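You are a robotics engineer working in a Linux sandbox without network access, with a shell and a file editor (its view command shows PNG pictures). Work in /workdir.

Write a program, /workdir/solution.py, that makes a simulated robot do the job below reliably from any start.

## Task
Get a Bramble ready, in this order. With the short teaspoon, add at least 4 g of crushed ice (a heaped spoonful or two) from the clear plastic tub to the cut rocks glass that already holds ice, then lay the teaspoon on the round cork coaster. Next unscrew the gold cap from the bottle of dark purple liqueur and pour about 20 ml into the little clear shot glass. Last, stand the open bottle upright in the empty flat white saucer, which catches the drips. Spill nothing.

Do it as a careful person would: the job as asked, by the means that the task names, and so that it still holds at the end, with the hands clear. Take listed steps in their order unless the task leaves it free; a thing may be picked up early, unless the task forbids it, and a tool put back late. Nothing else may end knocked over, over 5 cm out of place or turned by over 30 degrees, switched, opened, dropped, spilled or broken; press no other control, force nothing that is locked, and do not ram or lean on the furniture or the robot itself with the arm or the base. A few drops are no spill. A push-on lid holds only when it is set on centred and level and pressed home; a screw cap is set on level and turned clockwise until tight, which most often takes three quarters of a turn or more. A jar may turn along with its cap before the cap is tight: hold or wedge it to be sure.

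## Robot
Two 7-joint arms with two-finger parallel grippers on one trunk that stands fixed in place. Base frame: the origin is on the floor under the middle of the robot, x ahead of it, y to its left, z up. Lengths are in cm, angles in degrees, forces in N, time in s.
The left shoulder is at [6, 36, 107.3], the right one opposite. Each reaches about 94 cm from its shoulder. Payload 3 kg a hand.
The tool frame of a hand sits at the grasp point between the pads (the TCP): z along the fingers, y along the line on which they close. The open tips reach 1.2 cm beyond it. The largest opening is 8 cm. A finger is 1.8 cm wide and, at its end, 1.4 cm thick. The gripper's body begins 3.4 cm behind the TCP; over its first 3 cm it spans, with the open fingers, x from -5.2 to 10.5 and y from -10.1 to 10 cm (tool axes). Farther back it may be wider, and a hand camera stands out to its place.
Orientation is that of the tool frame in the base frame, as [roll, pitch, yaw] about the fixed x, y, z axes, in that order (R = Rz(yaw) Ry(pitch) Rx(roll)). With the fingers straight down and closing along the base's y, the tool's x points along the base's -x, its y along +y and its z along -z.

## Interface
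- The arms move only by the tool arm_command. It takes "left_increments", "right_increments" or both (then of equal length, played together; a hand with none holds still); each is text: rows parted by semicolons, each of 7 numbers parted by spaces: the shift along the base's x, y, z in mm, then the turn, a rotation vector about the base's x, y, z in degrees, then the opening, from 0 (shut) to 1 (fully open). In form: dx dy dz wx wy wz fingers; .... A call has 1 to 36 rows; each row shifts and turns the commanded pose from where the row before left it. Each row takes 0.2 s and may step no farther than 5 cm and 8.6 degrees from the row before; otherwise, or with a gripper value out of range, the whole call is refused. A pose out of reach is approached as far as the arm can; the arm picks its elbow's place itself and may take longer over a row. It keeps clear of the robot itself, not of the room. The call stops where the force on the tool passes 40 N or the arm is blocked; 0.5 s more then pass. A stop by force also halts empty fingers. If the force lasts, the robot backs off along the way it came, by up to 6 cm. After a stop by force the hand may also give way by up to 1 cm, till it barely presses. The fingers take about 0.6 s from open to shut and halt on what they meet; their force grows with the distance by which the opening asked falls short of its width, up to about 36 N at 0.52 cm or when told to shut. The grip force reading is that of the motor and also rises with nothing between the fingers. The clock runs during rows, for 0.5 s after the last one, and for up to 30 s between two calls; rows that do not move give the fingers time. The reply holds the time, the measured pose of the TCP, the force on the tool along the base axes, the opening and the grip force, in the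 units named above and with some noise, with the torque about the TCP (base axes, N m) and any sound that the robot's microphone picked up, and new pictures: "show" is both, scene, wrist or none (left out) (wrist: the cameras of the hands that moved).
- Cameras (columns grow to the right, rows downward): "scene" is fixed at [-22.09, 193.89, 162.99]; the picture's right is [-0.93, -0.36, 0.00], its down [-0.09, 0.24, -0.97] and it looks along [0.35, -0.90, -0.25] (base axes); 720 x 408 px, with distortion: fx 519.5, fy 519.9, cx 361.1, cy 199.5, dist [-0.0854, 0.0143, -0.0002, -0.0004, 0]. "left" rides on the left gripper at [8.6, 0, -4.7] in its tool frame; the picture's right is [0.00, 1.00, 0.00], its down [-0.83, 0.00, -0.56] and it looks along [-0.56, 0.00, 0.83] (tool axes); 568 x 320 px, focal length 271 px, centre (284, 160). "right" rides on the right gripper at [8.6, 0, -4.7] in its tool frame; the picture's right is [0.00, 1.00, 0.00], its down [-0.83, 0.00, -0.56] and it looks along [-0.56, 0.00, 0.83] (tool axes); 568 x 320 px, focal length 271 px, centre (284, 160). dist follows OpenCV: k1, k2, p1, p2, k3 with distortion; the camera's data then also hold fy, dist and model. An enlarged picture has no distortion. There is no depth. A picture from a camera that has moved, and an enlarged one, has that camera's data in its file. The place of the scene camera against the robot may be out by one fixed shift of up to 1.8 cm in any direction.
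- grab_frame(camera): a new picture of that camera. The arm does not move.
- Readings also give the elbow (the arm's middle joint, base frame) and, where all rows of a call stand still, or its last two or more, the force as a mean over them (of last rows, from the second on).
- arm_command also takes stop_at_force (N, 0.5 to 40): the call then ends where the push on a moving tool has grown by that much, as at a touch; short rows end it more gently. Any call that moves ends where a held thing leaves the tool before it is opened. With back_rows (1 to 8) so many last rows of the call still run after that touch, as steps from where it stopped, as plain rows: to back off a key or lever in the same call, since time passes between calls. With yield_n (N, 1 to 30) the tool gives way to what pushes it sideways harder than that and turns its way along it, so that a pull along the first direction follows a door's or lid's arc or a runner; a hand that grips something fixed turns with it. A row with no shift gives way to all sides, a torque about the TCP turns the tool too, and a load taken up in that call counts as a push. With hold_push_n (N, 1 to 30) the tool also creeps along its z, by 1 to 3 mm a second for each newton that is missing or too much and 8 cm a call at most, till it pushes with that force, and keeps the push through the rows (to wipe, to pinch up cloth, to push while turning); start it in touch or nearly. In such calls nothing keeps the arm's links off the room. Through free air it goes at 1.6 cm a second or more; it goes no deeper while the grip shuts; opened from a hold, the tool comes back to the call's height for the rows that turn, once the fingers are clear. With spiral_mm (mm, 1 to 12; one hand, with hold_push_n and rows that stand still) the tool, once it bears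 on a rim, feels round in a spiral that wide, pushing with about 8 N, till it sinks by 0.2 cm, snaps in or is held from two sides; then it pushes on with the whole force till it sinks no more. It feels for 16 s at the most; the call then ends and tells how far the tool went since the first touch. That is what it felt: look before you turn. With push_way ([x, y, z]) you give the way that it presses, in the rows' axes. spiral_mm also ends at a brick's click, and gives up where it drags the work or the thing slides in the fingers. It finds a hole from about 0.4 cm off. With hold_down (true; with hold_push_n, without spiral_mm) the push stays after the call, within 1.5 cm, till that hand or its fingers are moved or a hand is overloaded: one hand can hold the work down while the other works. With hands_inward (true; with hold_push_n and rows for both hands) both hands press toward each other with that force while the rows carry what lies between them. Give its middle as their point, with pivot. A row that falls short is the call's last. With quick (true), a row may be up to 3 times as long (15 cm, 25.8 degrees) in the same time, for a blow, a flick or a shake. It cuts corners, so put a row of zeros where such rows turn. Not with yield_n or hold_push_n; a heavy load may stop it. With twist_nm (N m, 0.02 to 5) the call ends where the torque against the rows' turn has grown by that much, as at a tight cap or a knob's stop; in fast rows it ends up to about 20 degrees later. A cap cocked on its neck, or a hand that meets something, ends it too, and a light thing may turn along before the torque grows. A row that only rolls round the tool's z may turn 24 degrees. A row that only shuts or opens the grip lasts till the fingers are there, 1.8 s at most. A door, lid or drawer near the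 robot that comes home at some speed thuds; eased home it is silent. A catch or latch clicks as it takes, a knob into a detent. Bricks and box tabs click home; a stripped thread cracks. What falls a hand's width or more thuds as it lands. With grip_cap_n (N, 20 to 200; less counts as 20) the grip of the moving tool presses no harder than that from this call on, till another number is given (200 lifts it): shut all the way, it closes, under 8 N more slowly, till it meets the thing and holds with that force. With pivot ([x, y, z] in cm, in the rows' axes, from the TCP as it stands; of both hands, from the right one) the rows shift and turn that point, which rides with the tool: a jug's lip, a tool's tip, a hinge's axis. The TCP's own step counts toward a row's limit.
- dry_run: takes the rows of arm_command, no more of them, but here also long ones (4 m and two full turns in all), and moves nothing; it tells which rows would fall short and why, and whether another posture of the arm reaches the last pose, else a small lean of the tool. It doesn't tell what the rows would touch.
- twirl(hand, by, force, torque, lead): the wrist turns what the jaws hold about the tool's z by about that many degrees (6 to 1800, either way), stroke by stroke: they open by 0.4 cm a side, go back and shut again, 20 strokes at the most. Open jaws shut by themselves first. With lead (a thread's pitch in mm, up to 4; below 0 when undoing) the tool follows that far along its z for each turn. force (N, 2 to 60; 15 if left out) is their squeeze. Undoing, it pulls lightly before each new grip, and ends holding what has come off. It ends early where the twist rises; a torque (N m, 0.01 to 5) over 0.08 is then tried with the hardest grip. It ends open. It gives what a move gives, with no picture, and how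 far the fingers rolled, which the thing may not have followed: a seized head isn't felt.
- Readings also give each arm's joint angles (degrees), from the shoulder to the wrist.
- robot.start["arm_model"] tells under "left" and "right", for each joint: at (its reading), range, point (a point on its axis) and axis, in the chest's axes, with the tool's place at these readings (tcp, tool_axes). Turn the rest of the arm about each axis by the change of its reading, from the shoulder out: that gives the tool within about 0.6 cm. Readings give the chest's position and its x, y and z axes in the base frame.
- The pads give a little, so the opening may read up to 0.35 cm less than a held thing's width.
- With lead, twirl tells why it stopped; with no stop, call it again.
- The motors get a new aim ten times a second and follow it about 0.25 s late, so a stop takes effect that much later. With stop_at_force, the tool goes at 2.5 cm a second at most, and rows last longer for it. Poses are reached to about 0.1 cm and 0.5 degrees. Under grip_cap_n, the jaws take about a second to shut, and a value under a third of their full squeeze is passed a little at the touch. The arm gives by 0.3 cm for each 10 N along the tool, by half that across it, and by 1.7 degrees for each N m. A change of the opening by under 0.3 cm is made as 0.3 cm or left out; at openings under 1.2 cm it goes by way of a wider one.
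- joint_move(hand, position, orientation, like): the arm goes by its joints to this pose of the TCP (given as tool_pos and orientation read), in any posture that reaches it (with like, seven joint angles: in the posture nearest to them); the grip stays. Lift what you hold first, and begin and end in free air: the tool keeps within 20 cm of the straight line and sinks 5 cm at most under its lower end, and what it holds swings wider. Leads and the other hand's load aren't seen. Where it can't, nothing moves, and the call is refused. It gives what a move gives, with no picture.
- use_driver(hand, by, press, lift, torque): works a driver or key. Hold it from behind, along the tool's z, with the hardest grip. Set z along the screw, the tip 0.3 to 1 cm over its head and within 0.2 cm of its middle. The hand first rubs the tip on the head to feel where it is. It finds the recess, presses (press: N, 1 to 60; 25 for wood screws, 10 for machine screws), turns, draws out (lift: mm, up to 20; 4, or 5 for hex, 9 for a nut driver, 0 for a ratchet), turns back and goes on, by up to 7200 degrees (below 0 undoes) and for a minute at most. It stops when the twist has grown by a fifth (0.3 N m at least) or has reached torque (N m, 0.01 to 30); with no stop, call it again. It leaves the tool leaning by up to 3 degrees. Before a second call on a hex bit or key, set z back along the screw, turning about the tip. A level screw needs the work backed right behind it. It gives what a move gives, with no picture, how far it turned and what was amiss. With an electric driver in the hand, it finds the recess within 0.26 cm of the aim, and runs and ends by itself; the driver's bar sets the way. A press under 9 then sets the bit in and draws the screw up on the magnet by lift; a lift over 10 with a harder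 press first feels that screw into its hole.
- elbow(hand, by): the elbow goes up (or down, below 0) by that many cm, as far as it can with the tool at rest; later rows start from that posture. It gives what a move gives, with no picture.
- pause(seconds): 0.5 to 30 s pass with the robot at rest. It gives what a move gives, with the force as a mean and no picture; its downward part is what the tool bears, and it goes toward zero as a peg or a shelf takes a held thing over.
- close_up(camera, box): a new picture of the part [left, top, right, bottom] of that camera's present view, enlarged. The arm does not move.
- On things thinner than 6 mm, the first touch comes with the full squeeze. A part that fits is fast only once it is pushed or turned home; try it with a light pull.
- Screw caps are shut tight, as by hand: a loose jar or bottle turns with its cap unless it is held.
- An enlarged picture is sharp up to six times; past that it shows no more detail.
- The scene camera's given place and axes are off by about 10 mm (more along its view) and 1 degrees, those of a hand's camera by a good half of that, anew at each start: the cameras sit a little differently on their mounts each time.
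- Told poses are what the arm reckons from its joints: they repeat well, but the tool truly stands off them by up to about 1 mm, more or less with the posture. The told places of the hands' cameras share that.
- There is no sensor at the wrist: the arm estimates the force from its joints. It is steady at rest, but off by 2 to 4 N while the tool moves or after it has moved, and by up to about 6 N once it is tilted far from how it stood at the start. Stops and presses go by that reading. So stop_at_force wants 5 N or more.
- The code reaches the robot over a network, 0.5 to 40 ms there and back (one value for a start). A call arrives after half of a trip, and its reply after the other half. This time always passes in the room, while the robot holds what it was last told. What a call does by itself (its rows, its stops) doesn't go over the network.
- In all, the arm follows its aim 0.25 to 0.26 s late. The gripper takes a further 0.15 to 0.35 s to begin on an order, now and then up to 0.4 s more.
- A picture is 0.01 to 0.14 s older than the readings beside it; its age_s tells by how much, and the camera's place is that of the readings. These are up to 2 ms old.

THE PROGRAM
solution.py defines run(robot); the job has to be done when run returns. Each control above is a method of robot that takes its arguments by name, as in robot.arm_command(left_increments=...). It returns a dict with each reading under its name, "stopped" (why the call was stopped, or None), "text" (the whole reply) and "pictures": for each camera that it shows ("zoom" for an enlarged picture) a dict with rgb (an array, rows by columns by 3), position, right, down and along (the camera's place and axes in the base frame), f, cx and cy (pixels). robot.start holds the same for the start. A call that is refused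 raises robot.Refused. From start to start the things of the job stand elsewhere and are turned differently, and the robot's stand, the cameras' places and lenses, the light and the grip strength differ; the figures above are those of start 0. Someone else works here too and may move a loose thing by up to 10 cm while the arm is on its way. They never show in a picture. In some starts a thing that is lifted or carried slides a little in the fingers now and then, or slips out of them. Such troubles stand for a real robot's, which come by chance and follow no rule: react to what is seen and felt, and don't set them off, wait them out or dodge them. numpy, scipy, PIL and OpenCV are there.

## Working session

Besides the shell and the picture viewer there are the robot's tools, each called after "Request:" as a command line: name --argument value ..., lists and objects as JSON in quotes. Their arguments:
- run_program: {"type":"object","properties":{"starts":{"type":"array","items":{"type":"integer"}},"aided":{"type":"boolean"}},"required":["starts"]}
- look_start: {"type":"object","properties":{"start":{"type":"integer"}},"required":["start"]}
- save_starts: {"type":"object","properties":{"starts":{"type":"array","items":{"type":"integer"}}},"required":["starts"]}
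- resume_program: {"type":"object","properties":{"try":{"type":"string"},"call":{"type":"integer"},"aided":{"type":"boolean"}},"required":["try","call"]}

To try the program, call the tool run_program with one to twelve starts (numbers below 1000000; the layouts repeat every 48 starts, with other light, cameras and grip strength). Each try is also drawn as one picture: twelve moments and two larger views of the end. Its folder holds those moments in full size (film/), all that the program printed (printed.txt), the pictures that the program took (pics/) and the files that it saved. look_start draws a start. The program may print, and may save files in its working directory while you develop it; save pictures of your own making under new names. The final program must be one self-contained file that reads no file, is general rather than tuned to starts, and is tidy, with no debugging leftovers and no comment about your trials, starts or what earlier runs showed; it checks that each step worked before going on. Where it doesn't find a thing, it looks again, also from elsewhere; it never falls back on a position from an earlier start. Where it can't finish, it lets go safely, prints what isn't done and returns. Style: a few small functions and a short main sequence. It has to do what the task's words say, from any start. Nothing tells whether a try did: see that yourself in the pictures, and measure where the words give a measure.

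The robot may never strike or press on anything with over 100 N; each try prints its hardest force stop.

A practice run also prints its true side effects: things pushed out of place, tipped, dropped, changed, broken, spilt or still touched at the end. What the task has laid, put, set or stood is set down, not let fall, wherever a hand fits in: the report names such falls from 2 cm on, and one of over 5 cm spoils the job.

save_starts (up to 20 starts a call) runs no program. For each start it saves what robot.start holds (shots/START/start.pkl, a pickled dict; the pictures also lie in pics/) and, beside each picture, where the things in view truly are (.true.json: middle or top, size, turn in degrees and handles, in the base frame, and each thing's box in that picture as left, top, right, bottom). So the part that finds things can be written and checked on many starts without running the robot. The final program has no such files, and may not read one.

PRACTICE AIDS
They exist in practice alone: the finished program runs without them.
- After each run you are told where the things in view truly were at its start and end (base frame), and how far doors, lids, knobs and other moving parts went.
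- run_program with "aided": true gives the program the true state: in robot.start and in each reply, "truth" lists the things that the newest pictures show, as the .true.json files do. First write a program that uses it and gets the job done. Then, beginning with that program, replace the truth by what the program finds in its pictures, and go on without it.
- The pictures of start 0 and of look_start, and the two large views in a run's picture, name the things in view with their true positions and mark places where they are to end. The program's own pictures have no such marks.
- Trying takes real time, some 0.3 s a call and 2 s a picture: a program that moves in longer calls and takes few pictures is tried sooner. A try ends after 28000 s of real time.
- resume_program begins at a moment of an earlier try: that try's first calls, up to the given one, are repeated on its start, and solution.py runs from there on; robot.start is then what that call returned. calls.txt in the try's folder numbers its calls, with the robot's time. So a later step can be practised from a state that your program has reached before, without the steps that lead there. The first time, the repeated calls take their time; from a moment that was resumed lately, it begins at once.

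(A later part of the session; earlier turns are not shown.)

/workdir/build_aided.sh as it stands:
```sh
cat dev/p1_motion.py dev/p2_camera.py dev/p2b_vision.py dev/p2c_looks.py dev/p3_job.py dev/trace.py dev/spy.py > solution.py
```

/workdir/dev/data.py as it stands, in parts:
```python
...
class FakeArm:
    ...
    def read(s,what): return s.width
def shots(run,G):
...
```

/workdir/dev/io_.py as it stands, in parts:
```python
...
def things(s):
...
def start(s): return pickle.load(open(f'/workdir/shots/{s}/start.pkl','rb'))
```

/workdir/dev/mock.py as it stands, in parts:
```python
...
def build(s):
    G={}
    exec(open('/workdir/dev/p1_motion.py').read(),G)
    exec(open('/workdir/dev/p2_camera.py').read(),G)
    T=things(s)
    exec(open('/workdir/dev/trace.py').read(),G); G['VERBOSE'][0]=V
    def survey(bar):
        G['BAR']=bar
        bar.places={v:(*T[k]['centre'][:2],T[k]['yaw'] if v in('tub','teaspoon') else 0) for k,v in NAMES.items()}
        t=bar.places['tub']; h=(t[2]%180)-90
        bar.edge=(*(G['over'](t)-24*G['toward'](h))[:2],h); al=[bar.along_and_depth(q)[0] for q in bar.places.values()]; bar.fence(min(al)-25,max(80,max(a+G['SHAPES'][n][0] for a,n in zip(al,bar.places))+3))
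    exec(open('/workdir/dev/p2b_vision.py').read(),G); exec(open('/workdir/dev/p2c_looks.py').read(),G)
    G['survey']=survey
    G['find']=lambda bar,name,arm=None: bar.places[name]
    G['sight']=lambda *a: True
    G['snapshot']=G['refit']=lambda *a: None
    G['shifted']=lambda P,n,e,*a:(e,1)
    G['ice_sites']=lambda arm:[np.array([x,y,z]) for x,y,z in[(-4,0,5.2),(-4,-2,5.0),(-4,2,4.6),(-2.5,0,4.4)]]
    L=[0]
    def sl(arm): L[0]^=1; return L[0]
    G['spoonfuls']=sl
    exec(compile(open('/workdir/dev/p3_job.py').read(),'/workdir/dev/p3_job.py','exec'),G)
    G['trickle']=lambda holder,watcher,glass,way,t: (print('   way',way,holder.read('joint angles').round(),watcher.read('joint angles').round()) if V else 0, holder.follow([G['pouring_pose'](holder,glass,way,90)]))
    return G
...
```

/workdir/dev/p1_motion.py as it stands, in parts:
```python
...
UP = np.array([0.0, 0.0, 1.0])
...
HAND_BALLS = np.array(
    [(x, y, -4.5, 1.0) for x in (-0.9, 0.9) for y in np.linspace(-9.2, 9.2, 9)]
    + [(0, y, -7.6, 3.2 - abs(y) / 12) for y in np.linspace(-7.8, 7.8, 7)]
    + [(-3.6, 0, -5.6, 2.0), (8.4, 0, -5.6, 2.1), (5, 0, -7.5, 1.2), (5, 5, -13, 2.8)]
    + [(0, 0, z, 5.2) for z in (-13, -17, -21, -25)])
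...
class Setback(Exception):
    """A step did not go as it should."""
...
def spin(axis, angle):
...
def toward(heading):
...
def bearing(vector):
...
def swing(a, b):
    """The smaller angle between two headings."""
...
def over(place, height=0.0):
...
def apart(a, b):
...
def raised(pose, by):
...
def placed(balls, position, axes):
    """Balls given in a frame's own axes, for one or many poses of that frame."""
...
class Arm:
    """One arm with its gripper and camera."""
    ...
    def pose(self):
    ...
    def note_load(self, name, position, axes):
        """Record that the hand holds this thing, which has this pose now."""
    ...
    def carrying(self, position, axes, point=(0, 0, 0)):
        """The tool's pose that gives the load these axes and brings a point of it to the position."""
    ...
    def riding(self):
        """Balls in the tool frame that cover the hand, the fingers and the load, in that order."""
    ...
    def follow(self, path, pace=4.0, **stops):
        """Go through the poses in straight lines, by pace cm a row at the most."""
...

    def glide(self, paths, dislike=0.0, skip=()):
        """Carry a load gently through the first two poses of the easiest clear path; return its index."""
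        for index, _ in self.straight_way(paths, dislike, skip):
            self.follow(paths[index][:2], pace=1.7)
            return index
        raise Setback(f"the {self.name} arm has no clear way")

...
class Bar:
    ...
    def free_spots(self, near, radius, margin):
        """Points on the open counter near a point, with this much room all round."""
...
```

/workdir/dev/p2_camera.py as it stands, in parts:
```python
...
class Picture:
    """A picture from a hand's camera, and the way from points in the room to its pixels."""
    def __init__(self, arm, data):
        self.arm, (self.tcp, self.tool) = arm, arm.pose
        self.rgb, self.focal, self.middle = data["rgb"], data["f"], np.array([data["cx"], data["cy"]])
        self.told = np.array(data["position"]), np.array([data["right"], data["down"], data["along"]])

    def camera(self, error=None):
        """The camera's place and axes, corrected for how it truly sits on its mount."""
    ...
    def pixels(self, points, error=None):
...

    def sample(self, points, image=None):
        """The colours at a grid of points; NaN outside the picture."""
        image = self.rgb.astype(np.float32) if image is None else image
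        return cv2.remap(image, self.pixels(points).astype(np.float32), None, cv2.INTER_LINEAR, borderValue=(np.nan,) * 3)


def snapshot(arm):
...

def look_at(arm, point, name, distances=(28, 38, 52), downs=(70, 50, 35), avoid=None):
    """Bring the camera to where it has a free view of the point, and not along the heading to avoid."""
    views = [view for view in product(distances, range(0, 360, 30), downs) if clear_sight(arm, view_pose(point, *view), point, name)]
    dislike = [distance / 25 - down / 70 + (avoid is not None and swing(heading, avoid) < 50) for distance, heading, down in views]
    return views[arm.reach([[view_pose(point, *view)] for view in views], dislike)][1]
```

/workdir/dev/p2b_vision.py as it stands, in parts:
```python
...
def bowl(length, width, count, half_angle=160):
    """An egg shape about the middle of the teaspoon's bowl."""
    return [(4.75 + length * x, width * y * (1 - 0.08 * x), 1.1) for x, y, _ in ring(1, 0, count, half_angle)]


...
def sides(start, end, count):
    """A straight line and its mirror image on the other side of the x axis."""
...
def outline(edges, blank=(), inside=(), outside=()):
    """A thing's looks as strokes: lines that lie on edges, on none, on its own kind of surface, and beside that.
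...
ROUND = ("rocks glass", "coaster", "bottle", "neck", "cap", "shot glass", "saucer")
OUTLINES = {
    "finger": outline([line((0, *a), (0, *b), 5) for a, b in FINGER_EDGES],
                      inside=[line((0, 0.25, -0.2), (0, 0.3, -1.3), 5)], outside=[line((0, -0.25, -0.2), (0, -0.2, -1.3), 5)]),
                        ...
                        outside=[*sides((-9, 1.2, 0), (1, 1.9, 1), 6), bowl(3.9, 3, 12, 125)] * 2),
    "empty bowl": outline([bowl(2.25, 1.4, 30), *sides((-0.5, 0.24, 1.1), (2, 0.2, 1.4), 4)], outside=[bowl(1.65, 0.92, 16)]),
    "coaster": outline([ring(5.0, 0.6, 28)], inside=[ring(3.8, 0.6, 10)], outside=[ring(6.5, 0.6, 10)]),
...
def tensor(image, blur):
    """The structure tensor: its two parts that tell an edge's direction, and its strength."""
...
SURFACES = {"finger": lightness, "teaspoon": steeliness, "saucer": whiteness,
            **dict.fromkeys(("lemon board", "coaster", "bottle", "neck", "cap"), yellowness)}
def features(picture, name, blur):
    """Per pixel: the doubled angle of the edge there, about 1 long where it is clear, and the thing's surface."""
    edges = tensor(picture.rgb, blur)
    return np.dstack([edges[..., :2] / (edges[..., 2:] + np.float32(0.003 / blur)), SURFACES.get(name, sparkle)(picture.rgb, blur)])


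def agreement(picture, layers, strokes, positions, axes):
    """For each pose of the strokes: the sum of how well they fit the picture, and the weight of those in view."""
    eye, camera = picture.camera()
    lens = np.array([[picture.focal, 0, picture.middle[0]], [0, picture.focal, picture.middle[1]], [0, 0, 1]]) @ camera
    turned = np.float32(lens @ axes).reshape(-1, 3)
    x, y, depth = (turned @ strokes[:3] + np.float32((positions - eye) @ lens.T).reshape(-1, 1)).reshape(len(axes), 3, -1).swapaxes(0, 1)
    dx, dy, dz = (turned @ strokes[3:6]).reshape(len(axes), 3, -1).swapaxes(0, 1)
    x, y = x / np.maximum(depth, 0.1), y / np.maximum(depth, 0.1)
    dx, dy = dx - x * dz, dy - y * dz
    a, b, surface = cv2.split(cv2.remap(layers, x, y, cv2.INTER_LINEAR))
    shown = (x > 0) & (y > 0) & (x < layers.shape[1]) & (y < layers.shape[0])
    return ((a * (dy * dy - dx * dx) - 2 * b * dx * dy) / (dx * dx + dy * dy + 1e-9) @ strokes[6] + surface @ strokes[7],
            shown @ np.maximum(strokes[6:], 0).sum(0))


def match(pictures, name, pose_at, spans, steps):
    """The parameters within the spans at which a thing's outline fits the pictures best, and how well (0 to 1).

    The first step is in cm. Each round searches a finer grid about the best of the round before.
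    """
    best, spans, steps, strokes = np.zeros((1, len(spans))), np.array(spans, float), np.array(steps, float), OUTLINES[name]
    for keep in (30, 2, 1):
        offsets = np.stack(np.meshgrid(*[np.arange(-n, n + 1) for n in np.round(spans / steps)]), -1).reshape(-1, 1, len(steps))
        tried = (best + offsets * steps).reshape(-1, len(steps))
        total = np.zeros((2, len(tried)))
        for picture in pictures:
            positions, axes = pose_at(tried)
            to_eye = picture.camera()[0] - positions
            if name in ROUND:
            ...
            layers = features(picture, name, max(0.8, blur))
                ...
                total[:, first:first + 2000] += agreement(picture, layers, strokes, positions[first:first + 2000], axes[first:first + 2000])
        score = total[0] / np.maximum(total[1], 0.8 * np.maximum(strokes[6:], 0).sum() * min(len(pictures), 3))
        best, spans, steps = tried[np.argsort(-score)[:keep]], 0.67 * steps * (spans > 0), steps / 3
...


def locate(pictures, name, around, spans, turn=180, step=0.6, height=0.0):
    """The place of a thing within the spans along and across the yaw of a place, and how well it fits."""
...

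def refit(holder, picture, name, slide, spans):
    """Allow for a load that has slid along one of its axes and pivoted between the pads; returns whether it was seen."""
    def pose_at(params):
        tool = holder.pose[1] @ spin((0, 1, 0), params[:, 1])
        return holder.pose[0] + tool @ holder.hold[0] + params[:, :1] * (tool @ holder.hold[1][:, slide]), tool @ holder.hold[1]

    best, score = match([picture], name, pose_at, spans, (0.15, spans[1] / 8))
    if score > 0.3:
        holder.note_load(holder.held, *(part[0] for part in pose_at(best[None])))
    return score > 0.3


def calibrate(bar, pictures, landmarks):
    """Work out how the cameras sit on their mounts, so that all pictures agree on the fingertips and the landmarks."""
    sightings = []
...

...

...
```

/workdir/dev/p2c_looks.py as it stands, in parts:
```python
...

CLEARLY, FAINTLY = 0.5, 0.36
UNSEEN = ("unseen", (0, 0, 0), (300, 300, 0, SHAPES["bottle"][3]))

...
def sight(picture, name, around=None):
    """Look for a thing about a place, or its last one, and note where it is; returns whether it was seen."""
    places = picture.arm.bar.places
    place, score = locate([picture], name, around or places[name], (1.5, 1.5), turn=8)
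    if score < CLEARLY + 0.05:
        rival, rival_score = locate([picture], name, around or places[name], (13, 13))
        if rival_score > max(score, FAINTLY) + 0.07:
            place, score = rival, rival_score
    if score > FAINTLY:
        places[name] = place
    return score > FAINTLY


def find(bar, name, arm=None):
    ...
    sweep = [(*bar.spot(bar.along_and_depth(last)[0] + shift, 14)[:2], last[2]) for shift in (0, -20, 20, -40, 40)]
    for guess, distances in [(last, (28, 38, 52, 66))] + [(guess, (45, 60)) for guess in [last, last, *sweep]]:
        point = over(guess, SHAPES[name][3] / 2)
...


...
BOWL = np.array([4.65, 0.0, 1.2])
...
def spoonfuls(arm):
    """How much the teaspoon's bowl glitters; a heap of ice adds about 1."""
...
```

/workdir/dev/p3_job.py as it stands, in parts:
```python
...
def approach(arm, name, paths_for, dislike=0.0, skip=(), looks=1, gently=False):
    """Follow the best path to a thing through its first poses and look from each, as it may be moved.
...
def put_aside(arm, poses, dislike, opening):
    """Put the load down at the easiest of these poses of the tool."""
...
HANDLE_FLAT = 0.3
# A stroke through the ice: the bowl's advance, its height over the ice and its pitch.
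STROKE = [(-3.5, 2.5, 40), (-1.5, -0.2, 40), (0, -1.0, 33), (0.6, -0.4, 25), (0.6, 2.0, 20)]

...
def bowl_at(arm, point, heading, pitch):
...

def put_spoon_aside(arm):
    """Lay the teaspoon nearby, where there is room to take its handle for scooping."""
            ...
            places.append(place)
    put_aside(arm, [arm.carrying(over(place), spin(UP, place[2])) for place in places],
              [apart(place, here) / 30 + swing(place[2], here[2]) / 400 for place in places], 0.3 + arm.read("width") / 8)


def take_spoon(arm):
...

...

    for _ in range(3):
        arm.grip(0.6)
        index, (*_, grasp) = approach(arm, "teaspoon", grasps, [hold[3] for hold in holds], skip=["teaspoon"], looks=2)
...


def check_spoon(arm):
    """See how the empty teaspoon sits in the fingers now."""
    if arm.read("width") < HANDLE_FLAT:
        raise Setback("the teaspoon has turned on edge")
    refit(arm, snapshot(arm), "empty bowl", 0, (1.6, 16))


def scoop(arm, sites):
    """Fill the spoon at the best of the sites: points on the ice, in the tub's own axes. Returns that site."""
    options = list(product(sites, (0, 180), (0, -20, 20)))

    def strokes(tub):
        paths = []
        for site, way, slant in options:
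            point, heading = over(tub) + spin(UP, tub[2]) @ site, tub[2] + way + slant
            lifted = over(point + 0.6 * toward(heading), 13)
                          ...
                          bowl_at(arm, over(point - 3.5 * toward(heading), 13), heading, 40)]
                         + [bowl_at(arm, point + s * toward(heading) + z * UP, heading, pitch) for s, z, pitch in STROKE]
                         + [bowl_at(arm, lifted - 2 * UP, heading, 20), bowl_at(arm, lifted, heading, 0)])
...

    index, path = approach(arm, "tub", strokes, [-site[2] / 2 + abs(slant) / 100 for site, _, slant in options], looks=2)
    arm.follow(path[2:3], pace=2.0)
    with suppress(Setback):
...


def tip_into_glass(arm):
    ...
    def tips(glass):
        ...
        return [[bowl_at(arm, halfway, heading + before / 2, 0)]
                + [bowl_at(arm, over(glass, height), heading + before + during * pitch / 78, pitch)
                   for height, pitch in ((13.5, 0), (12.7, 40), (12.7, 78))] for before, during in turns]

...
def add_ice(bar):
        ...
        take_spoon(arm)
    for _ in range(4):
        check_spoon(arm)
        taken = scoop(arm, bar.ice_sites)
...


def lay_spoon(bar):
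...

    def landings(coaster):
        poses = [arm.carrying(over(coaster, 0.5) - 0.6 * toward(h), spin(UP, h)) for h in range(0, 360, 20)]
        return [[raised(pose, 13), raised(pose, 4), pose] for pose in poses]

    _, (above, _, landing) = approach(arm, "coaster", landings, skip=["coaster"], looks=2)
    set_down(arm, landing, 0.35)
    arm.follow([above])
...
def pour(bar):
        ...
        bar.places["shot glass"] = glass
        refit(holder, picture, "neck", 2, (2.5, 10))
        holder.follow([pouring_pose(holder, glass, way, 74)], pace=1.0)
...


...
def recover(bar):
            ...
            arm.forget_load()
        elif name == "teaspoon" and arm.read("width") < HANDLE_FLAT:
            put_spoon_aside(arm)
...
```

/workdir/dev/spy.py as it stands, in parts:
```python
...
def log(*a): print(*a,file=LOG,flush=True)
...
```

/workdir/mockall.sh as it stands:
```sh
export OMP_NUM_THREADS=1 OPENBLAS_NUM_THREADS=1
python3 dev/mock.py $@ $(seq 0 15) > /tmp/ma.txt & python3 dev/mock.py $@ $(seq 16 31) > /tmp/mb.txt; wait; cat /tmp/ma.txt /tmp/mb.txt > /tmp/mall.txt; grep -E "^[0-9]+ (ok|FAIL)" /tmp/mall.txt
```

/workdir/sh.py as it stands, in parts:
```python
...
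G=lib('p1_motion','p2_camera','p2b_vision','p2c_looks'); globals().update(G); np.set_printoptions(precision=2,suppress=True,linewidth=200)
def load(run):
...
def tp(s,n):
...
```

```bash
cd /workdir && python3 - <<'EOF'
p='/workdir/dev/p2_camera.py'; s=open(p).read()
s=s.replace('''        self.told = np.array(data["position"]), np.array([data["right"], data["down"], data["along"]])
''','''        self.told = np.array(data["position"]), np.array([data["right"], data["down"], data["along"]])
        self.in_front = np.concatenate([placed(each.riding()[len(HAND_BALLS):], *each.pose) for each in (arm, arm.other)])
''')
s=s.replace('''    def sample(self, points, image=None):''','''    def unhidden(self):
        """An image that is 0 where fingers or a load may hide the counter, and 1 elsewhere."""
        (position, axes), image = self.camera(), np.ones(self.rgb.shape[:2], np.float32)
        depths = (self.in_front[:, :3] - position) @ axes[2]
        for pixel, radius, depth in zip(self.pixels(self.in_front[:, :3]), self.in_front[:, 3], depths):
            if depth > radius:
                cv2.circle(image, pixel.astype(int).tolist(), int(1.1 * self.focal * radius / depth), 0, -1)
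        return image

    def sample(self, points, image=None):''')
open(p,'w').write(s)
p='/workdir/dev/p2b_vision.py'; s=open(p).read()
s=s.replace('''    """Per pixel: the doubled angle of the edge there, about 1 long where it is clear, and the thing's surface."""
    edges = tensor(picture.rgb, blur)
    return np.dstack([edges[..., :2] / (edges[..., 2:] + np.float32(0.003 / blur)), SURFACES.get(name, sparkle)(picture.rgb, blur)])
''','''    """Per pixel: the doubled angle of the edge there, about 1 long where it is clear, the thing's surface, and if it counts."""
    edges, surface = tensor(picture.rgb, blur), SURFACES.get(name, sparkle)(picture.rgb, blur)
    layers = np.dstack([edges[..., :2] / (edges[..., 2:] + np.float32(0.003 / blur)), surface, np.ones_like(surface)])
    return layers if name in IN_HAND else layers * picture.unhidden()[..., None]
''')
s=s.replace('''    a, b, surface = cv2.split(cv2.remap(layers, x, y, cv2.INTER_LINEAR))
    shown = (x > 0) & (y > 0) & (x < layers.shape[1]) & (y < layers.shape[0])
''','''    a, b, surface, shown = cv2.split(cv2.remap(layers, x, y, cv2.INTER_LINEAR))
''')
s=s.replace('''OUTLINES = {
''','''IN_HAND = ("finger", "empty bowl", "neck", "cap")
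OUTLINES = {
''')
s=s.replace("0.8 * np.maximum(strokes[6:], 0).sum()","LEAST[0] * np.maximum(strokes[6:], 0).sum()").replace("def match(","LEAST=[0.8]\ndef match(")
s=s.replace("width * y * (1 - 0.08 * x)","width * y * (1 - 0.13 * x)")
s=s.replace('''outline([bowl(2.25, 1.4, 30), *sides((-0.5, 0.24, 1.1), (2, 0.2, 1.4), 4)], outside=[bowl(1.65, 0.92, 16)]),''','''outline([bowl(2.23, 1.405, 30)], blank=[bowl(2.43, 1.6, 24, 150)], outside=[bowl(1.63, 0.91, 8)]),''')
old=s[s.index("def refit("):s.index("def calibrate(")]
new='''def refit(holder, picture, name, slide, spans):
    """Allow for a load that has slid along a direction of its own and pivoted between the pads, if that is to be seen."""
    def pose_at(params):
        tool = holder.pose[1] @ spin((0, 1, 0), params[:, 1])
        offsets = holder.hold[0] + params[:, :1] * (holder.hold[1] @ slide) + params[:, 2:] * (0, 1, 0)
        return holder.pose[0] + (tool @ offsets[..., None])[..., 0], tool @ holder.hold[1]

    best, score = match([picture], name, pose_at, (*spans, 0.1), (0.15, spans[1] / 10, 0.1))
    if score > 0.35:
        holder.note_load(holder.held, *(part[0] for part in pose_at(best[None])))
    return score > 0.35


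'''
s=s.replace(old,new); open(p,'w').write(s)
p='/workdir/dev/data.py'; s=open(p).read()
s=s.replace('''        s['P']=''','''        import types; a.riding=types.MethodType(G['Arm'].riding,a); o=FakeArm('o'); o.pose,o.held,o.hold=s['other']; o.width=5.8 if o.held else 8; o.riding=types.MethodType(G['Arm'].riding,o); a.other=o
        s['P']=''')
open(p,'w').write(s)
EOF
cat > t46.py <<'EOF'
from sh import *
CAL=pickle.load(open('v/cal.pkl','rb')); L=[]
for run in sorted(r.split('/')[-2] for r in glob.glob('runs/01[68]*/shots.pkl')):
    S,arms=load(run); st=int(run.split('start')[1])
    if run<'017':
        for h in arms: arms[h].camera_error=CAL[st,h]
        L+=[(f'16/{st}/{i}',s['tag'][7:],s) for i,s in enumerate(S) if s['tag'].startswith('glance')]
    else:
        import re
        for n,i in re.findall(r'sight (.*?) (?:left|right) .* shot (\d+)',open(f'runs/{run}/log.txt').read()): L.append((f'18/{st}/{i}',n,S[int(i)]))
if __name__=='__main__':
  for least in map(float,sys.argv[1:]):
    G['LEAST'][0]=least; R={}
    for nm,n,s in L:
        if n not in s['seen'] or not(s['held'] or s['other'][1]): continue
        pl=tp(s,n); q,sc=locate([s['P']],n,pl,(1.5,1.5),8); r,rs=locate([s['P']],n,pl,(13,13))
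        w=(*(over(pl)+6*toward(len(R.get(n,[]))*77))[:2],pl[2]); f=locate([s['P']],n,w,(1.5,1.5),8)[1]
        R.setdefault(n,[]).append((sc,f,apart(q,pl),rs if apart(r,pl)>2 or swing(r[2],pl[2])>15 and swing(r[2],pl[2])<165 else 0,nm))
    print('least',least)
    for n,r in R.items():
        r.sort(); print(' ',n,len(r),'true',['%.2f %s'%(x[0],x[4]) for x in r[:4]],'med %.2f'%r[len(r)//2][0],'wrong place',np.sort([x[1] for x in r])[-3:],'err max %.1f'%max(x[2] for x in r),'rivals',['%.2f>%.2f %s'%(x[3],x[0],x[4]) for x in r if x[3]])
EOF
(OMP_NUM_THREADS=1 python3 t46.py 0.8 > /tmp/a.txt & OMP_NUM_THREADS=1 python3 t46.py 0.6 > /tmp/b.txt; wait; cat /tmp/a.txt /tmp/b.txt)
```

```text
least 0.8
  tub 71 true ['0.33 18/5/16', '0.38 18/5/25', '0.40 18/5/22', '0.41 16/8/17'] med 0.58 wrong place [0.42 0.43 0.44] err max 0.9 rivals ['0.47>0.33 18/5/16', '0.45>0.38 18/5/25', '0.44>0.40 18/5/22', '0.45>0.42 18/2/16', '0.55>0.44 16/4/15', '0.55>0.53 18/0/35', '0.63>0.55 16/26/14', '0.61>0.56 18/8/15', '0.63>0.57 16/4/14', '0.60>0.57 18/8/29', '0.69>0.58 16/13/11', '0.59>0.59 16/8/16', '0.65>0.59 16/26/19', '0.70>0.60 16/1/16', '0.57>0.60 18/8/23', '0.64>0.62 18/2/15']
  rocks glass 36 true ['0.35 18/8/19', '0.37 18/8/17', '0.38 16/8/13', '0.40 18/8/25'] med 0.52 wrong place [0.31 0.31 0.32] err max 0.3 rivals ['0.35>0.35 18/8/19', '0.40>0.38 16/8/13', '0.38>0.40 18/8/25', '0.60>0.60 18/8/18']
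  coaster 14 true ['0.38 18/8/43', '0.39 18/8/41', '0.48 18/8/44', '0.53 16/8/21'] med 0.68 wrong place [0.16 0.2  0.23] err max 0.3 rivals []
  shot glass 8 true ['0.47 18/0/61', '0.56 16/8/32', '0.58 18/8/52', '0.58 18/0/62'] med 0.61 wrong place [0.14 0.14 0.21] err max 0.4 rivals ['0.60>0.61 18/8/53']
  saucer 12 true ['0.62 18/8/118', '0.63 18/8/116', '0.64 18/8/122', '0.64 18/8/120'] med 0.66 wrong place [0.2  0.23 0.24] err max 0.4 rivals []
least 0.6
  tub 71 true ['0.44 18/5/16', '0.51 18/5/25', '0.54 18/5/22', '0.55 16/8/17'] med 0.73 wrong place [0.53 0.53 0.54] err max 0.7 rivals ['0.60>0.56 18/2/16']
  rocks glass 36 true ['0.47 18/8/19', '0.49 18/8/17', '0.51 16/8/13', '0.53 18/8/25'] med 0.69 wrong place [0.32 0.34 0.4 ] err max 0.3 rivals ['0.50>0.51 16/8/13', '0.61>0.60 18/8/18']
  coaster 14 true ['0.51 18/8/43', '0.52 18/8/41', '0.64 18/8/44', '0.70 16/8/21'] med 0.77 wrong place [0.18 0.2  0.23] err max 0.3 rivals []
  shot glass 8 true ['0.47 18/0/61', '0.56 16/8/32', '0.58 18/8/52', '0.58 18/0/62'] med 0.61 wrong place [0.14 0.14 0.21] err max 0.4 rivals ['0.39>0.58 18/0/62', '0.60>0.61 18/8/53']
  saucer 12 true ['0.62 18/8/118', '0.63 18/8/116', '0.64 18/8/122', '0.64 18/8/120'] med 0.66 wrong place [0.2  0.24 0.24] err max 0.4 rivals []
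```

```bash
cd /workdir && sed -i 's/LEAST\[0\] \* np.maximum/0.6 * np.maximum/; /^LEAST=\[0.8\]$/d' dev/p2b_vision.py && cat > t47.py <<'EOF'
from sh import *
from io_ import start,things
import types
def startpics(st,arms=None):
    r=start(st); P=[]; arms=arms or {h:FakeArm(h) for h in('left','right')}
    for h,a in arms.items():
        a.pose=(np.array(r[h+'_tool_pos']),Rotation.from_euler('xyz',r[h+'_orientation'],degrees=True).as_matrix()); a.width=8; a.held=None; a.riding=types.MethodType(Arm.riding,a)
    for h,a in arms.items(): a.other=[b for b in arms.values() if b is not a][0]; P.append(Picture(a,r['pictures'][h]))
    return P
if __name__=='__main__':
  if sys.argv[1]=='tub':
    for st in range(32):
        P=startpics(st); t=things(st)['ice tub']; tub,sc=locate(P,'tub',(62,0,0),(30,66),step=1.2); inward=min(tub[2]-90,tub[2]+90,key=lambda w:swing(w,bearing(tub)))
        e,se=locate(P,'counter',(*(over(tub)-23*toward(inward))[:2],inward),(7,0),turn=25,step=.8)
        print(st,'%.1f %.2f e %.0f %.1f %.2f'%(apart(tub,t['centre']),sc,e[2],apart(e,t['centre']),se),end=' | ',flush=True)
  else:
    for run in sorted(r.split('/')[-2] for r in glob.glob('runs/018*/shots.pkl'))+['016_start1','016_start4','016_start26']:
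        S,arms=load(run); V=[s for s in S if s['tag'] in('survey','overview','find_counter') or 'find_counter' in s['who']]; P=[s['P'] for s in V]; e=V[-1]['edge']
        if run<'017':
            CAL=pickle.load(open('v/cal.pkl','rb'))
            for h in arms: arms[h].camera_error=CAL[int(run.split('start')[1]),h]
        mid=(*(over(e)+25*toward(e[2]-90)+17*toward(e[2]))[:2],e[2]); o=[]
        for n in("rocks glass", "coaster", "bottle", "shot glass", "saucer"):
            q,sc=locate(P,n,mid,(17,60),step=.9); o.append('%s %.1f %.2f'%(n[:3],apart(q,tp(V[-1],n)),sc))
        print(run,len(P),*o,sep=' | ')
EOF
(OMP_NUM_THREADS=1 python3 t47.py tub > /tmp/a.txt & OMP_NUM_THREADS=1 python3 t47.py s > /tmp/b.txt; wait; cat /tmp/a.txt; echo; cat /tmp/b.txt)
```

```text
0 0.7 0.69 e -1 22.8 0.56 | 1 0.6 0.79 e 0 24.4 0.69 | 2 0.1 0.66 e 0 23.4 0.71 | 3 0.9 0.62 e 1 24.8 0.46 | 4 0.5 0.67 e 0 24.4 0.57 | 5 0.6 0.78 e -0 24.7 0.54 | 6 0.3 0.68 e -0 23.6 0.40 | 7 0.4 0.79 e -0 24.1 0.53 | 8 0.9 0.52 e -46 23.5 0.42 | 9 0.1 0.71 e 0 22.9 0.74 | 10 0.1 0.68 e -1 23.2 0.58 | 11 1.7 0.72 e -0 23.4 0.55 | 12 0.5 0.63 e -1 20.0 0.47 | 13 0.6 0.75 e 1 23.7 0.62 | 14 0.3 0.48 e -0 24.5 0.37 | 15 1.0 0.70 e -0 23.8 0.68 | 16 0.2 0.79 e 0 22.5 0.65 | 17 0.5 0.72 e -0 22.7 0.63 | 18 1.9 0.51 e 0 23.8 0.59 | 19 0.7 0.72 e -0 22.8 0.70 | 20 0.9 0.79 e 0 23.9 0.68 | 21 0.3 0.61 e 2 22.7 0.51 | 22 0.2 0.56 e -0 23.8 0.61 | 23 0.9 0.76 e -0 23.6 0.63 | 24 0.6 0.69 e -0 22.5 0.58 | 25 0.8 0.67 e 1 25.0 0.51 | 26 0.1 0.69 e -1 23.0 0.63 | 27 1.1 0.65 e 1 24.3 0.62 | 28 1.3 0.68 e 1 23.7 0.54 | 29 0.8 0.73 e 1 23.4 0.45 | 30 0.9 0.60 e 0 23.3 0.59 | 31 1.1 0.58 e 0 22.7 0.68 | 
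018_start0 | 8 | roc 0.4 0.51 | coa 0.1 0.89 | bot 0.2 0.65 | sho 0.2 0.72 | sau 0.1 0.83
018_start2 | 8 | roc 0.2 0.62 | coa 0.2 0.77 | bot 0.3 0.65 | sho 0.2 0.68 | sau 0.3 0.78
018_start5 | 8 | roc 0.1 0.53 | coa 0.2 0.86 | bot 0.3 0.54 | sho 0.2 0.54 | sau 0.7 0.54
018_start8 | 8 | roc 0.2 0.52 | coa 0.2 0.66 | bot 0.1 0.69 | sho 0.0 0.62 | sau 0.1 0.59
016_start1 | 6 | roc 0.2 0.60 | coa 0.1 0.74 | bot 0.1 0.68 | sho 0.2 0.79 | sau 0.2 0.60
016_start4 | 6 | roc 0.1 0.67 | coa 0.3 0.88 | bot 0.1 0.70 | sho 0.1 0.79 | sau 0.1 0.88
016_start26 | 6 | roc 0.2 0.60 | coa 0.3 0.75 | bot 0.1 0.73 | sho 0.3 0.69 | sau 0.1 0.75
```

```bash
cd /workdir && python3 - <<'EOF'
def sub(p,*pairs):
    s=open(p).read()
    for a,b in pairs:
        assert a in s,a
        s=s.replace(a,b)
    open(p,'w').write(s)
sub('dev/p2c_looks.py',
("CLEARLY, FAINTLY = 0.5, 0.36\n","CLEARLY, FAINTLY = 0.5, 0.42\n"),
('''    places = picture.arm.bar.places
    place, score = locate([picture], name, around or places[name], (1.5, 1.5), turn=8)
    if score < CLEARLY + 0.05:
        rival, rival_score = locate([picture], name, around or places[name], (13, 13))
        if rival_score > max(score, FAINTLY) + 0.07:
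            place, score = rival, rival_score
    if score > FAINTLY:
        places[name] = place
    return score > FAINTLY
''','''    places, least = picture.arm.bar.places, FAINTLY - 0.07 * (name == "teaspoon")
    place, score = locate([picture], name, around or places[name], (1.5, 1.5), turn=8)
    if score < 0.62:
        rival, rival_score = locate([picture], name, around or places[name], (13, 13))
        if rival_score > max(score, least) + 0.07:
            place, score = rival, rival_score
    if score > least:
        places[name] = place
    return score > least
'''),
("[(last, (28, 38, 52, 66))] + [(guess, (45, 60)) for guess in [last, last, *sweep]]","[(last, (28, 38, 52, 66, 85))] + [(guess, (42, 60, 85)) for guess in [last, last, *sweep]]"),
)
sub('dev/p2_camera.py',("distances=(28, 38, 52), downs=(70, 50, 35)","distances, downs=(70, 50, 35, 25)"))
sub('dev/p3_job.py',
("STROKE = [(-3.5, 2.5, 40), (-1.5, -0.2, 40), (0, -1.0, 33), (0.6, -0.4, 25), (0.6, 2.0, 20)]","STROKE = [(-3.5, 1.1, 40), (-1.5, -1.6, 40), (0, -2.4, 33), (0.6, -1.8, 25), (0.6, 0.6, 20)]\nSHALLOWEST_ICE = 4.4"),
('''def put_spoon_aside(arm):''','''def spoon_landing(arm, place, height, pitch):
    """The tool's pose that brings the teaspoon to rest at a place, on its bowl first if it is pitched."""
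    return bowl_at(arm, over(place, height) + spin(UP, place[2]) @ BOWL, place[2], pitch)


def put_spoon_aside(arm):'''),
('''    put_aside(arm, [arm.carrying(over(place), spin(UP, place[2])) for place in places],
              [apart(place, here) / 30 + swing(place[2], here[2]) / 400 for place in places], 0.3 + arm.read("width") / 8)
''','''    options = list(product(places, (0, 18)))
    put_aside(arm, [spoon_landing(arm, place, 0, pitch) for place, pitch in options],
              [apart(place, here) / 30 + swing(place[2], here[2]) / 400 + pitch / 9 for place, pitch in options], 0.3 + arm.read("width") / 8)
'''),
('''    """See how the empty teaspoon sits in the fingers now."""
    if arm.read("width") < HANDLE_FLAT:
        raise Setback("the teaspoon has turned on edge")
    refit(arm, snapshot(arm), "empty bowl", 0, (1.6, 16))
''','''    """Hold the empty teaspoon over the bare counter, to see how it sits in the fingers now."""
    if arm.read("width") < HANDLE_FLAT:
        raise Setback("the teaspoon has turned on edge")
    position, axes = arm.load_pose
    here = position + axes @ BOWL
    options = list(product(arm.bar.free_spots(here, 25, 6), (0, -40, 40)))
    with suppress(Setback):
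        arm.glide([[bowl_at(arm, over(spot, 13.5), bearing(axes[:, 0]) + turn, 0)] for spot, turn in options],
                  [apart(spot, here) / 20 + abs(turn) / 100 for spot, turn in options], pace=4.0)
    refit(arm, snapshot(arm), "empty bowl", (1, 0, 0.15), (2.0, 20))
'''),
("    options = list(product(sites, (0, 180), (0, -20, 20)))\n","    options = list(product([site for site in sites if site[2] > SHALLOWEST_ICE - 1], (0, 180), (0, -20, 20)))\n"),
("over(tub) + spin(UP, tub[2]) @ site, tub[2]","over(tub) + spin(UP, tub[2]) @ np.maximum(site, (-9, -9, SHALLOWEST_ICE)), tub[2]"),
("during * pitch / 78","during * pitch / 86"),("(12.7, 40), (12.7, 78))","(12.7, 40), (12.8, 86))"),
('''    def landings(coaster):
        poses = [arm.carrying(over(coaster, 0.5) - 0.6 * toward(h), spin(UP, h)) for h in range(0, 360, 20)]
        return [[raised(pose, 13), raised(pose, 4), pose] for pose in poses]

    _, (above, _, landing) = approach(arm, "coaster", landings, skip=["coaster"], looks=2)
''','''    options = list(product(range(0, 360, 20), (0, 9, 18)))

    def landings(coaster):
        poses = [spoon_landing(arm, (*(over(coaster) - 0.6 * toward(heading))[:2], heading), 0.5, pitch) for heading, pitch in options]
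        return [[raised(pose, 13), raised(pose, 4), pose] for pose in poses]

    _, (above, _, landing) = approach(arm, "coaster", landings, [pitch / 9 for _, pitch in options], skip=["coaster"], looks=2)
'''),
('''    check_spoon(arm)

    options''','''    check_spoon(arm)
    options'''),
('refit(holder, picture, "neck", 2, (2.5, 10))','refit(holder, picture, "neck", UP, (2.5, 10))'),
('''        elif name == "teaspoon" and arm.read("width") < HANDLE_FLAT:''','''        elif name == "teaspoon" and (arm.read("width") < HANDLE_FLAT or spoonfuls(arm) < 0.8):'''),
("    for _ in range(4):\n        check_spoon","    for _ in range(3):\n        check_spoon"),
)
sub('dev/p1_motion.py',
('''    def glide(self, paths, dislike=0.0, skip=()):''','''    def glide(self, paths, dislike=0.0, skip=(), pace=1.7):'''),
("self.follow(paths[index][:2], pace=1.7)","self.follow(paths[index][:2], pace)"))
EOF
bash mockall.sh | awk '{printf "%s | ", $0}'
```

```text
0 ok 214 cpu 12 [] | 1 ok 239 cpu 16 [] | 2 ok 212 cpu 9 [] | 3 ok 243 cpu 14 [] | 4 ok 244 cpu 10 [] | 5 ok 258 cpu 12 ['Setback: the left arm has no clear way.', 'Setback: the left arm has no clear way.'] | 6 ok 240 cpu 10 [] | 7 ok 264 cpu 12 ['Setback: the left arm has no clear way.', 'Setback: the left arm has no clear way.'] | 8 ok 286 cpu 14 ['Setback: the right arm has no clear way.', 'Setback: the right arm has no clear way.', 'Setback: the left arm has no clear way.'] | 9 ok 245 cpu 12 [] | 10 ok 246 cpu 10 [] | 11 ok 220 cpu 8 [] | 12 ok 246 cpu 11 [] | 13 ok 215 cpu 8 [] | 14 ok 256 cpu 11 ['Setback: the left arm has no clear way.', 'Setback: the left arm has no clear way.'] | 15 ok 260 cpu 10 ['Setback: the left arm has no clear way.', 'Setback: the left arm has no clear way.'] | 16 ok 244 cpu 11 [] | 17 ok 238 cpu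 10 [] | 18 ok 217 cpu 8 [] | 19 ok 212 cpu 9 [] | 20 ok 215 cpu 9 [] | 21 ok 214 cpu 9 [] | 22 ok 262 cpu 12 ['Setback: the left arm has no clear way.', 'Setback: the left arm has no clear way.'] | 23 ok 214 cpu 13 [] | 24 ok 257 cpu 12 ['Setback: the left arm has no clear way.', 'Setback: the left arm has no clear way.'] | 25 ok 214 cpu 8 [] | 26 ok 241 cpu 10 [] | 27 ok 216 cpu 8 [] | 28 ok 258 cpu 11 ['Setback: the left arm has no clear way.', 'Setback: the left arm has no clear way.'] | 29 ok 215 cpu 9 [] | 30 ok 216 cpu 7 [] | 31 ok 257 cpu 13 ['Setback: the left arm has no clear way.', 'Setback: the left arm has no clear way.'] | 
```

```bash
cd /workdir && OMP_NUM_THREADS=1 python3 dev/mock.py -v 5 | cut -c1-220 | head -24
```

```text
  plan park right 0/3 end [ 40.4 -60.1 132. ] q [-24. -22.  -8. 104.  -3.  97.   3.] ease [33.1 42.7 52.4 69.8  4.4] cpu 0.1
  plan take_spoon left 3/46 end [50.2 21.1 91.6] q [ 16.  13.   5. 124.  -6.  68.  -7.] ease [ 1.2  3.1 54.1 49.8  4.1] cpu 0.8
  plan check_spoon left 30/84 end [ 55.3  22.1 103.9] q [ 15.  10.   4. 107.  -6.  87. -11.] ease [ 3.5 15.4 54.6 57.4  4.4] cpu 0.2
  plan FAILED scoop left 24 [ 15.    9.3   3.7  80.7  -6.3 114.4 -13.6]
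Setback: the left arm has no clear way.
  plan park right 0/3 end [ 40.4 -60.1 132. ] q [-24. -22.  -8. 104.  -3.  97.   3.] ease [33.1 42.7 55.4 69.8  4.4] cpu 0.1
  plan check_spoon left 36/93 end [ 55.3  23.1 103.9] q [ 14.  10.   3. 108.  -6.  86. -12.] ease [ 3.5 15.4 55.4 60.7  3.4] cpu 0.2
  plan FAILED scoop left 24 [ 14.4   8.7   3.3  81.6  -6.6 114.  -14.6]
Setback: the left arm has no clear way.
  plan put_aside left 224/304 end [49.  22.5 91.6] q [ 17.   1.   6. 144. -38.  43. -58.] ease [ 2.5  3.1 50.  30.   4.3] cpu 1.0
  plan park left 0/3 end [ 40.4  60.1 132. ] q [-24. -22.  -8. 104.  -3.  97.   3.] ease [34.  42.7 56.8 69.7  4.4] cpu 0.0
  plan park right 0/3 end [ 40.4 -60.1 132. ] q [-24. -22.  -8. 104.  -3.  97.   3.] ease [33.1 42.7 56.8 69.8  4.4] cpu 0.0
  plan park right 0/3 end [ 40.4 -60.1 132. ] q [-24. -22.  -8. 104.  -3.  97.   3.] ease [33.1 42.7 56.8 69.8  4.4] cpu 0.0
  plan take_spoon left 0/46 end [48.7 21.8 91.7] q [ 21.   3.   7. 141. -48.  53. -46.] ease [ 3.1  2.1 46.8 32.5  4.8] cpu 0.7
  plan check_spoon left 48/102 end [ 47.5  22.8 104. ] q [ 23. -13.   8. 141. -38.  65. -61.] ease [ 9.3 14.4 49.6 33.5  5.2] cpu 0.2
  plan scoop left 15/24 end [ 65.   22.3 103.5] q [ 22.  12. -19. 112.  46.  63.  69.] ease [ 0.7  9.  54.3 16.3  3.7] cpu 0.2
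  plan tip_into_glass left 56/119 end [ 64.4   2.1 109.8] q [ 79.  19. -45. 106. -46.  48.  96.] ease [ 1.  13.9 39.7 23.3  3.3] cpu 0.2
  plan check_spoon left 60/90 end [ 65.   -1.9 104. ] q [ 54.  25. -32.  98.  57.  57.  85.] ease [ 2.4 14.4 47.5 34.3  4.1] cpu 0.1
  plan scoop left 15/24 end [ 65.   22.3 103.5] q [ 22.  12. -19. 112.  46.  63.  69.] ease [ 0.6  8.8 54.3 16.4  3.7] cpu 0.1
  plan tip_into_glass left 56/119 end [ 64.4   2.1 109.8] q [ 79.  19. -45. 106. -45.  48.  96.] ease [ 1.  13.9 39.7 23.4  3.3] cpu 0.1
  plan check_spoon left 60/90 end [ 65.   -1.9 104. ] q [ 54.  25. -32.  98.  57.  57.  85.] ease [ 2.4 14.4 47.5 34.3  4.1] cpu 0.1
  plan lay_spoon left 39/54 end [59.1 39.7 92.2] q [ -5.  18.  -9. 119.  39.  66.  42.] ease [ 3.9  2.6 61.2 55.1  4. ] cpu 0.7
  plan park left 0/3 end [ 40.4  60.1 132. ] q [-18. -22. -12. 104.  -5.  97.   5.] ease [34.  42.6 57.7 69.8  4.4] cpu 0.1
  plan park left 0/3 end [ 40.4  60.1 132. ] q [-18. -22. -12. 104.  -5.  97.   5.] ease [34.  42.6 57.7 69.8  4.4] cpu 0.1
```

```bash
cd /workdir && cat > ed.py <<'EOF'
def sub(p,*pairs):
    s=open(p).read()
    for a,b in pairs:
        assert a in s,a
        s=s.replace(a,b)
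    open(p,'w').write(s)
EOF
python3 - <<'EOF'
from ed import sub
sub('dev/mock.py',("[(-4,0,5.2),(-4,-2,5.0),(-4,2,4.6),(-2.5,0,4.4)]]","[(x,y,z) for (x,y),z in zip(G['product']((-4,-3,-2,0,2,3,4),(-2,0,2)),(6.6,6.,5.8,6.4,6.,5.8,5.8,5.6,5.,4.8,4.6,4.2,4.2,3.8,2.8,4.,2.8,2.8,3.4,2.8,2.8))]]"),
("def sl(arm): L[0]^=1; return L[0]","def sl(arm):\n        if traceback.extract_stack()[-2].name=='recover': return 0\n        L[0]^=1; return L[0]"))
sub('dev/p3_job.py',
("(0, 180), (0, -20, 20)))\n","(0, 180), (0, -20, 20), (0, 8)))\n"),
("for site, way, slant in options:","for site, way, slant, steeper in options:"),
("heading, pitch) for s, z, pitch in STROKE]","heading, pitch + steeper) for s, z, pitch in STROKE]"),
('''    index, path = approach(arm, "tub", strokes, [-site[2] / 2 + abs(slant) / 100 for site, _, slant in options], looks=2)
''','''    dislike = [-site[2] / 2 + abs(slant) / 100 + steeper / 10 for site, _, slant, steeper in options]
    index, path = approach(arm, "tub", strokes, dislike, looks=2)
'''))
EOF
bash mockall.sh | awk '{printf "%s | ", $0}'; bash build_aided.sh
```

```text
0 ok 214 cpu 11 [] | 1 ok 239 cpu 14 [] | 2 ok 211 cpu 11 [] | 3 ok 242 cpu 12 [] | 4 ok 244 cpu 11 [] | 5 ok 212 cpu 9 [] | 6 ok 240 cpu 15 [] | 7 ok 220 cpu 16 [] | 8 ok 243 cpu 19 ['Setback: the left arm has no clear way.'] | 9 ok 245 cpu 21 [] | 10 ok 245 cpu 14 [] | 11 ok 221 cpu 12 [] | 12 ok 245 cpu 15 [] | 13 ok 215 cpu 13 [] | 14 ok 212 cpu 11 [] | 15 ok 216 cpu 16 [] | 16 ok 243 cpu 12 [] | 17 ok 238 cpu 12 [] | 18 ok 217 cpu 10 [] | 19 ok 212 cpu 13 [] | 20 ok 215 cpu 14 [] | 21 ok 213 cpu 10 [] | 22 ok 218 cpu 9 [] | 23 ok 213 cpu 9 [] | 24 ok 214 cpu 8 [] | 25 ok 214 cpu 13 [] | 26 ok 241 cpu 19 [] | 27 ok 216 cpu 13 [] | 28 ok 265 cpu 19 ['Setback: the left arm has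 no clear way.'] | 29 ok 216 cpu 10 [] | 30 ok 216 cpu 14 [] | 31 ok 212 cpu 16 [] | 
```

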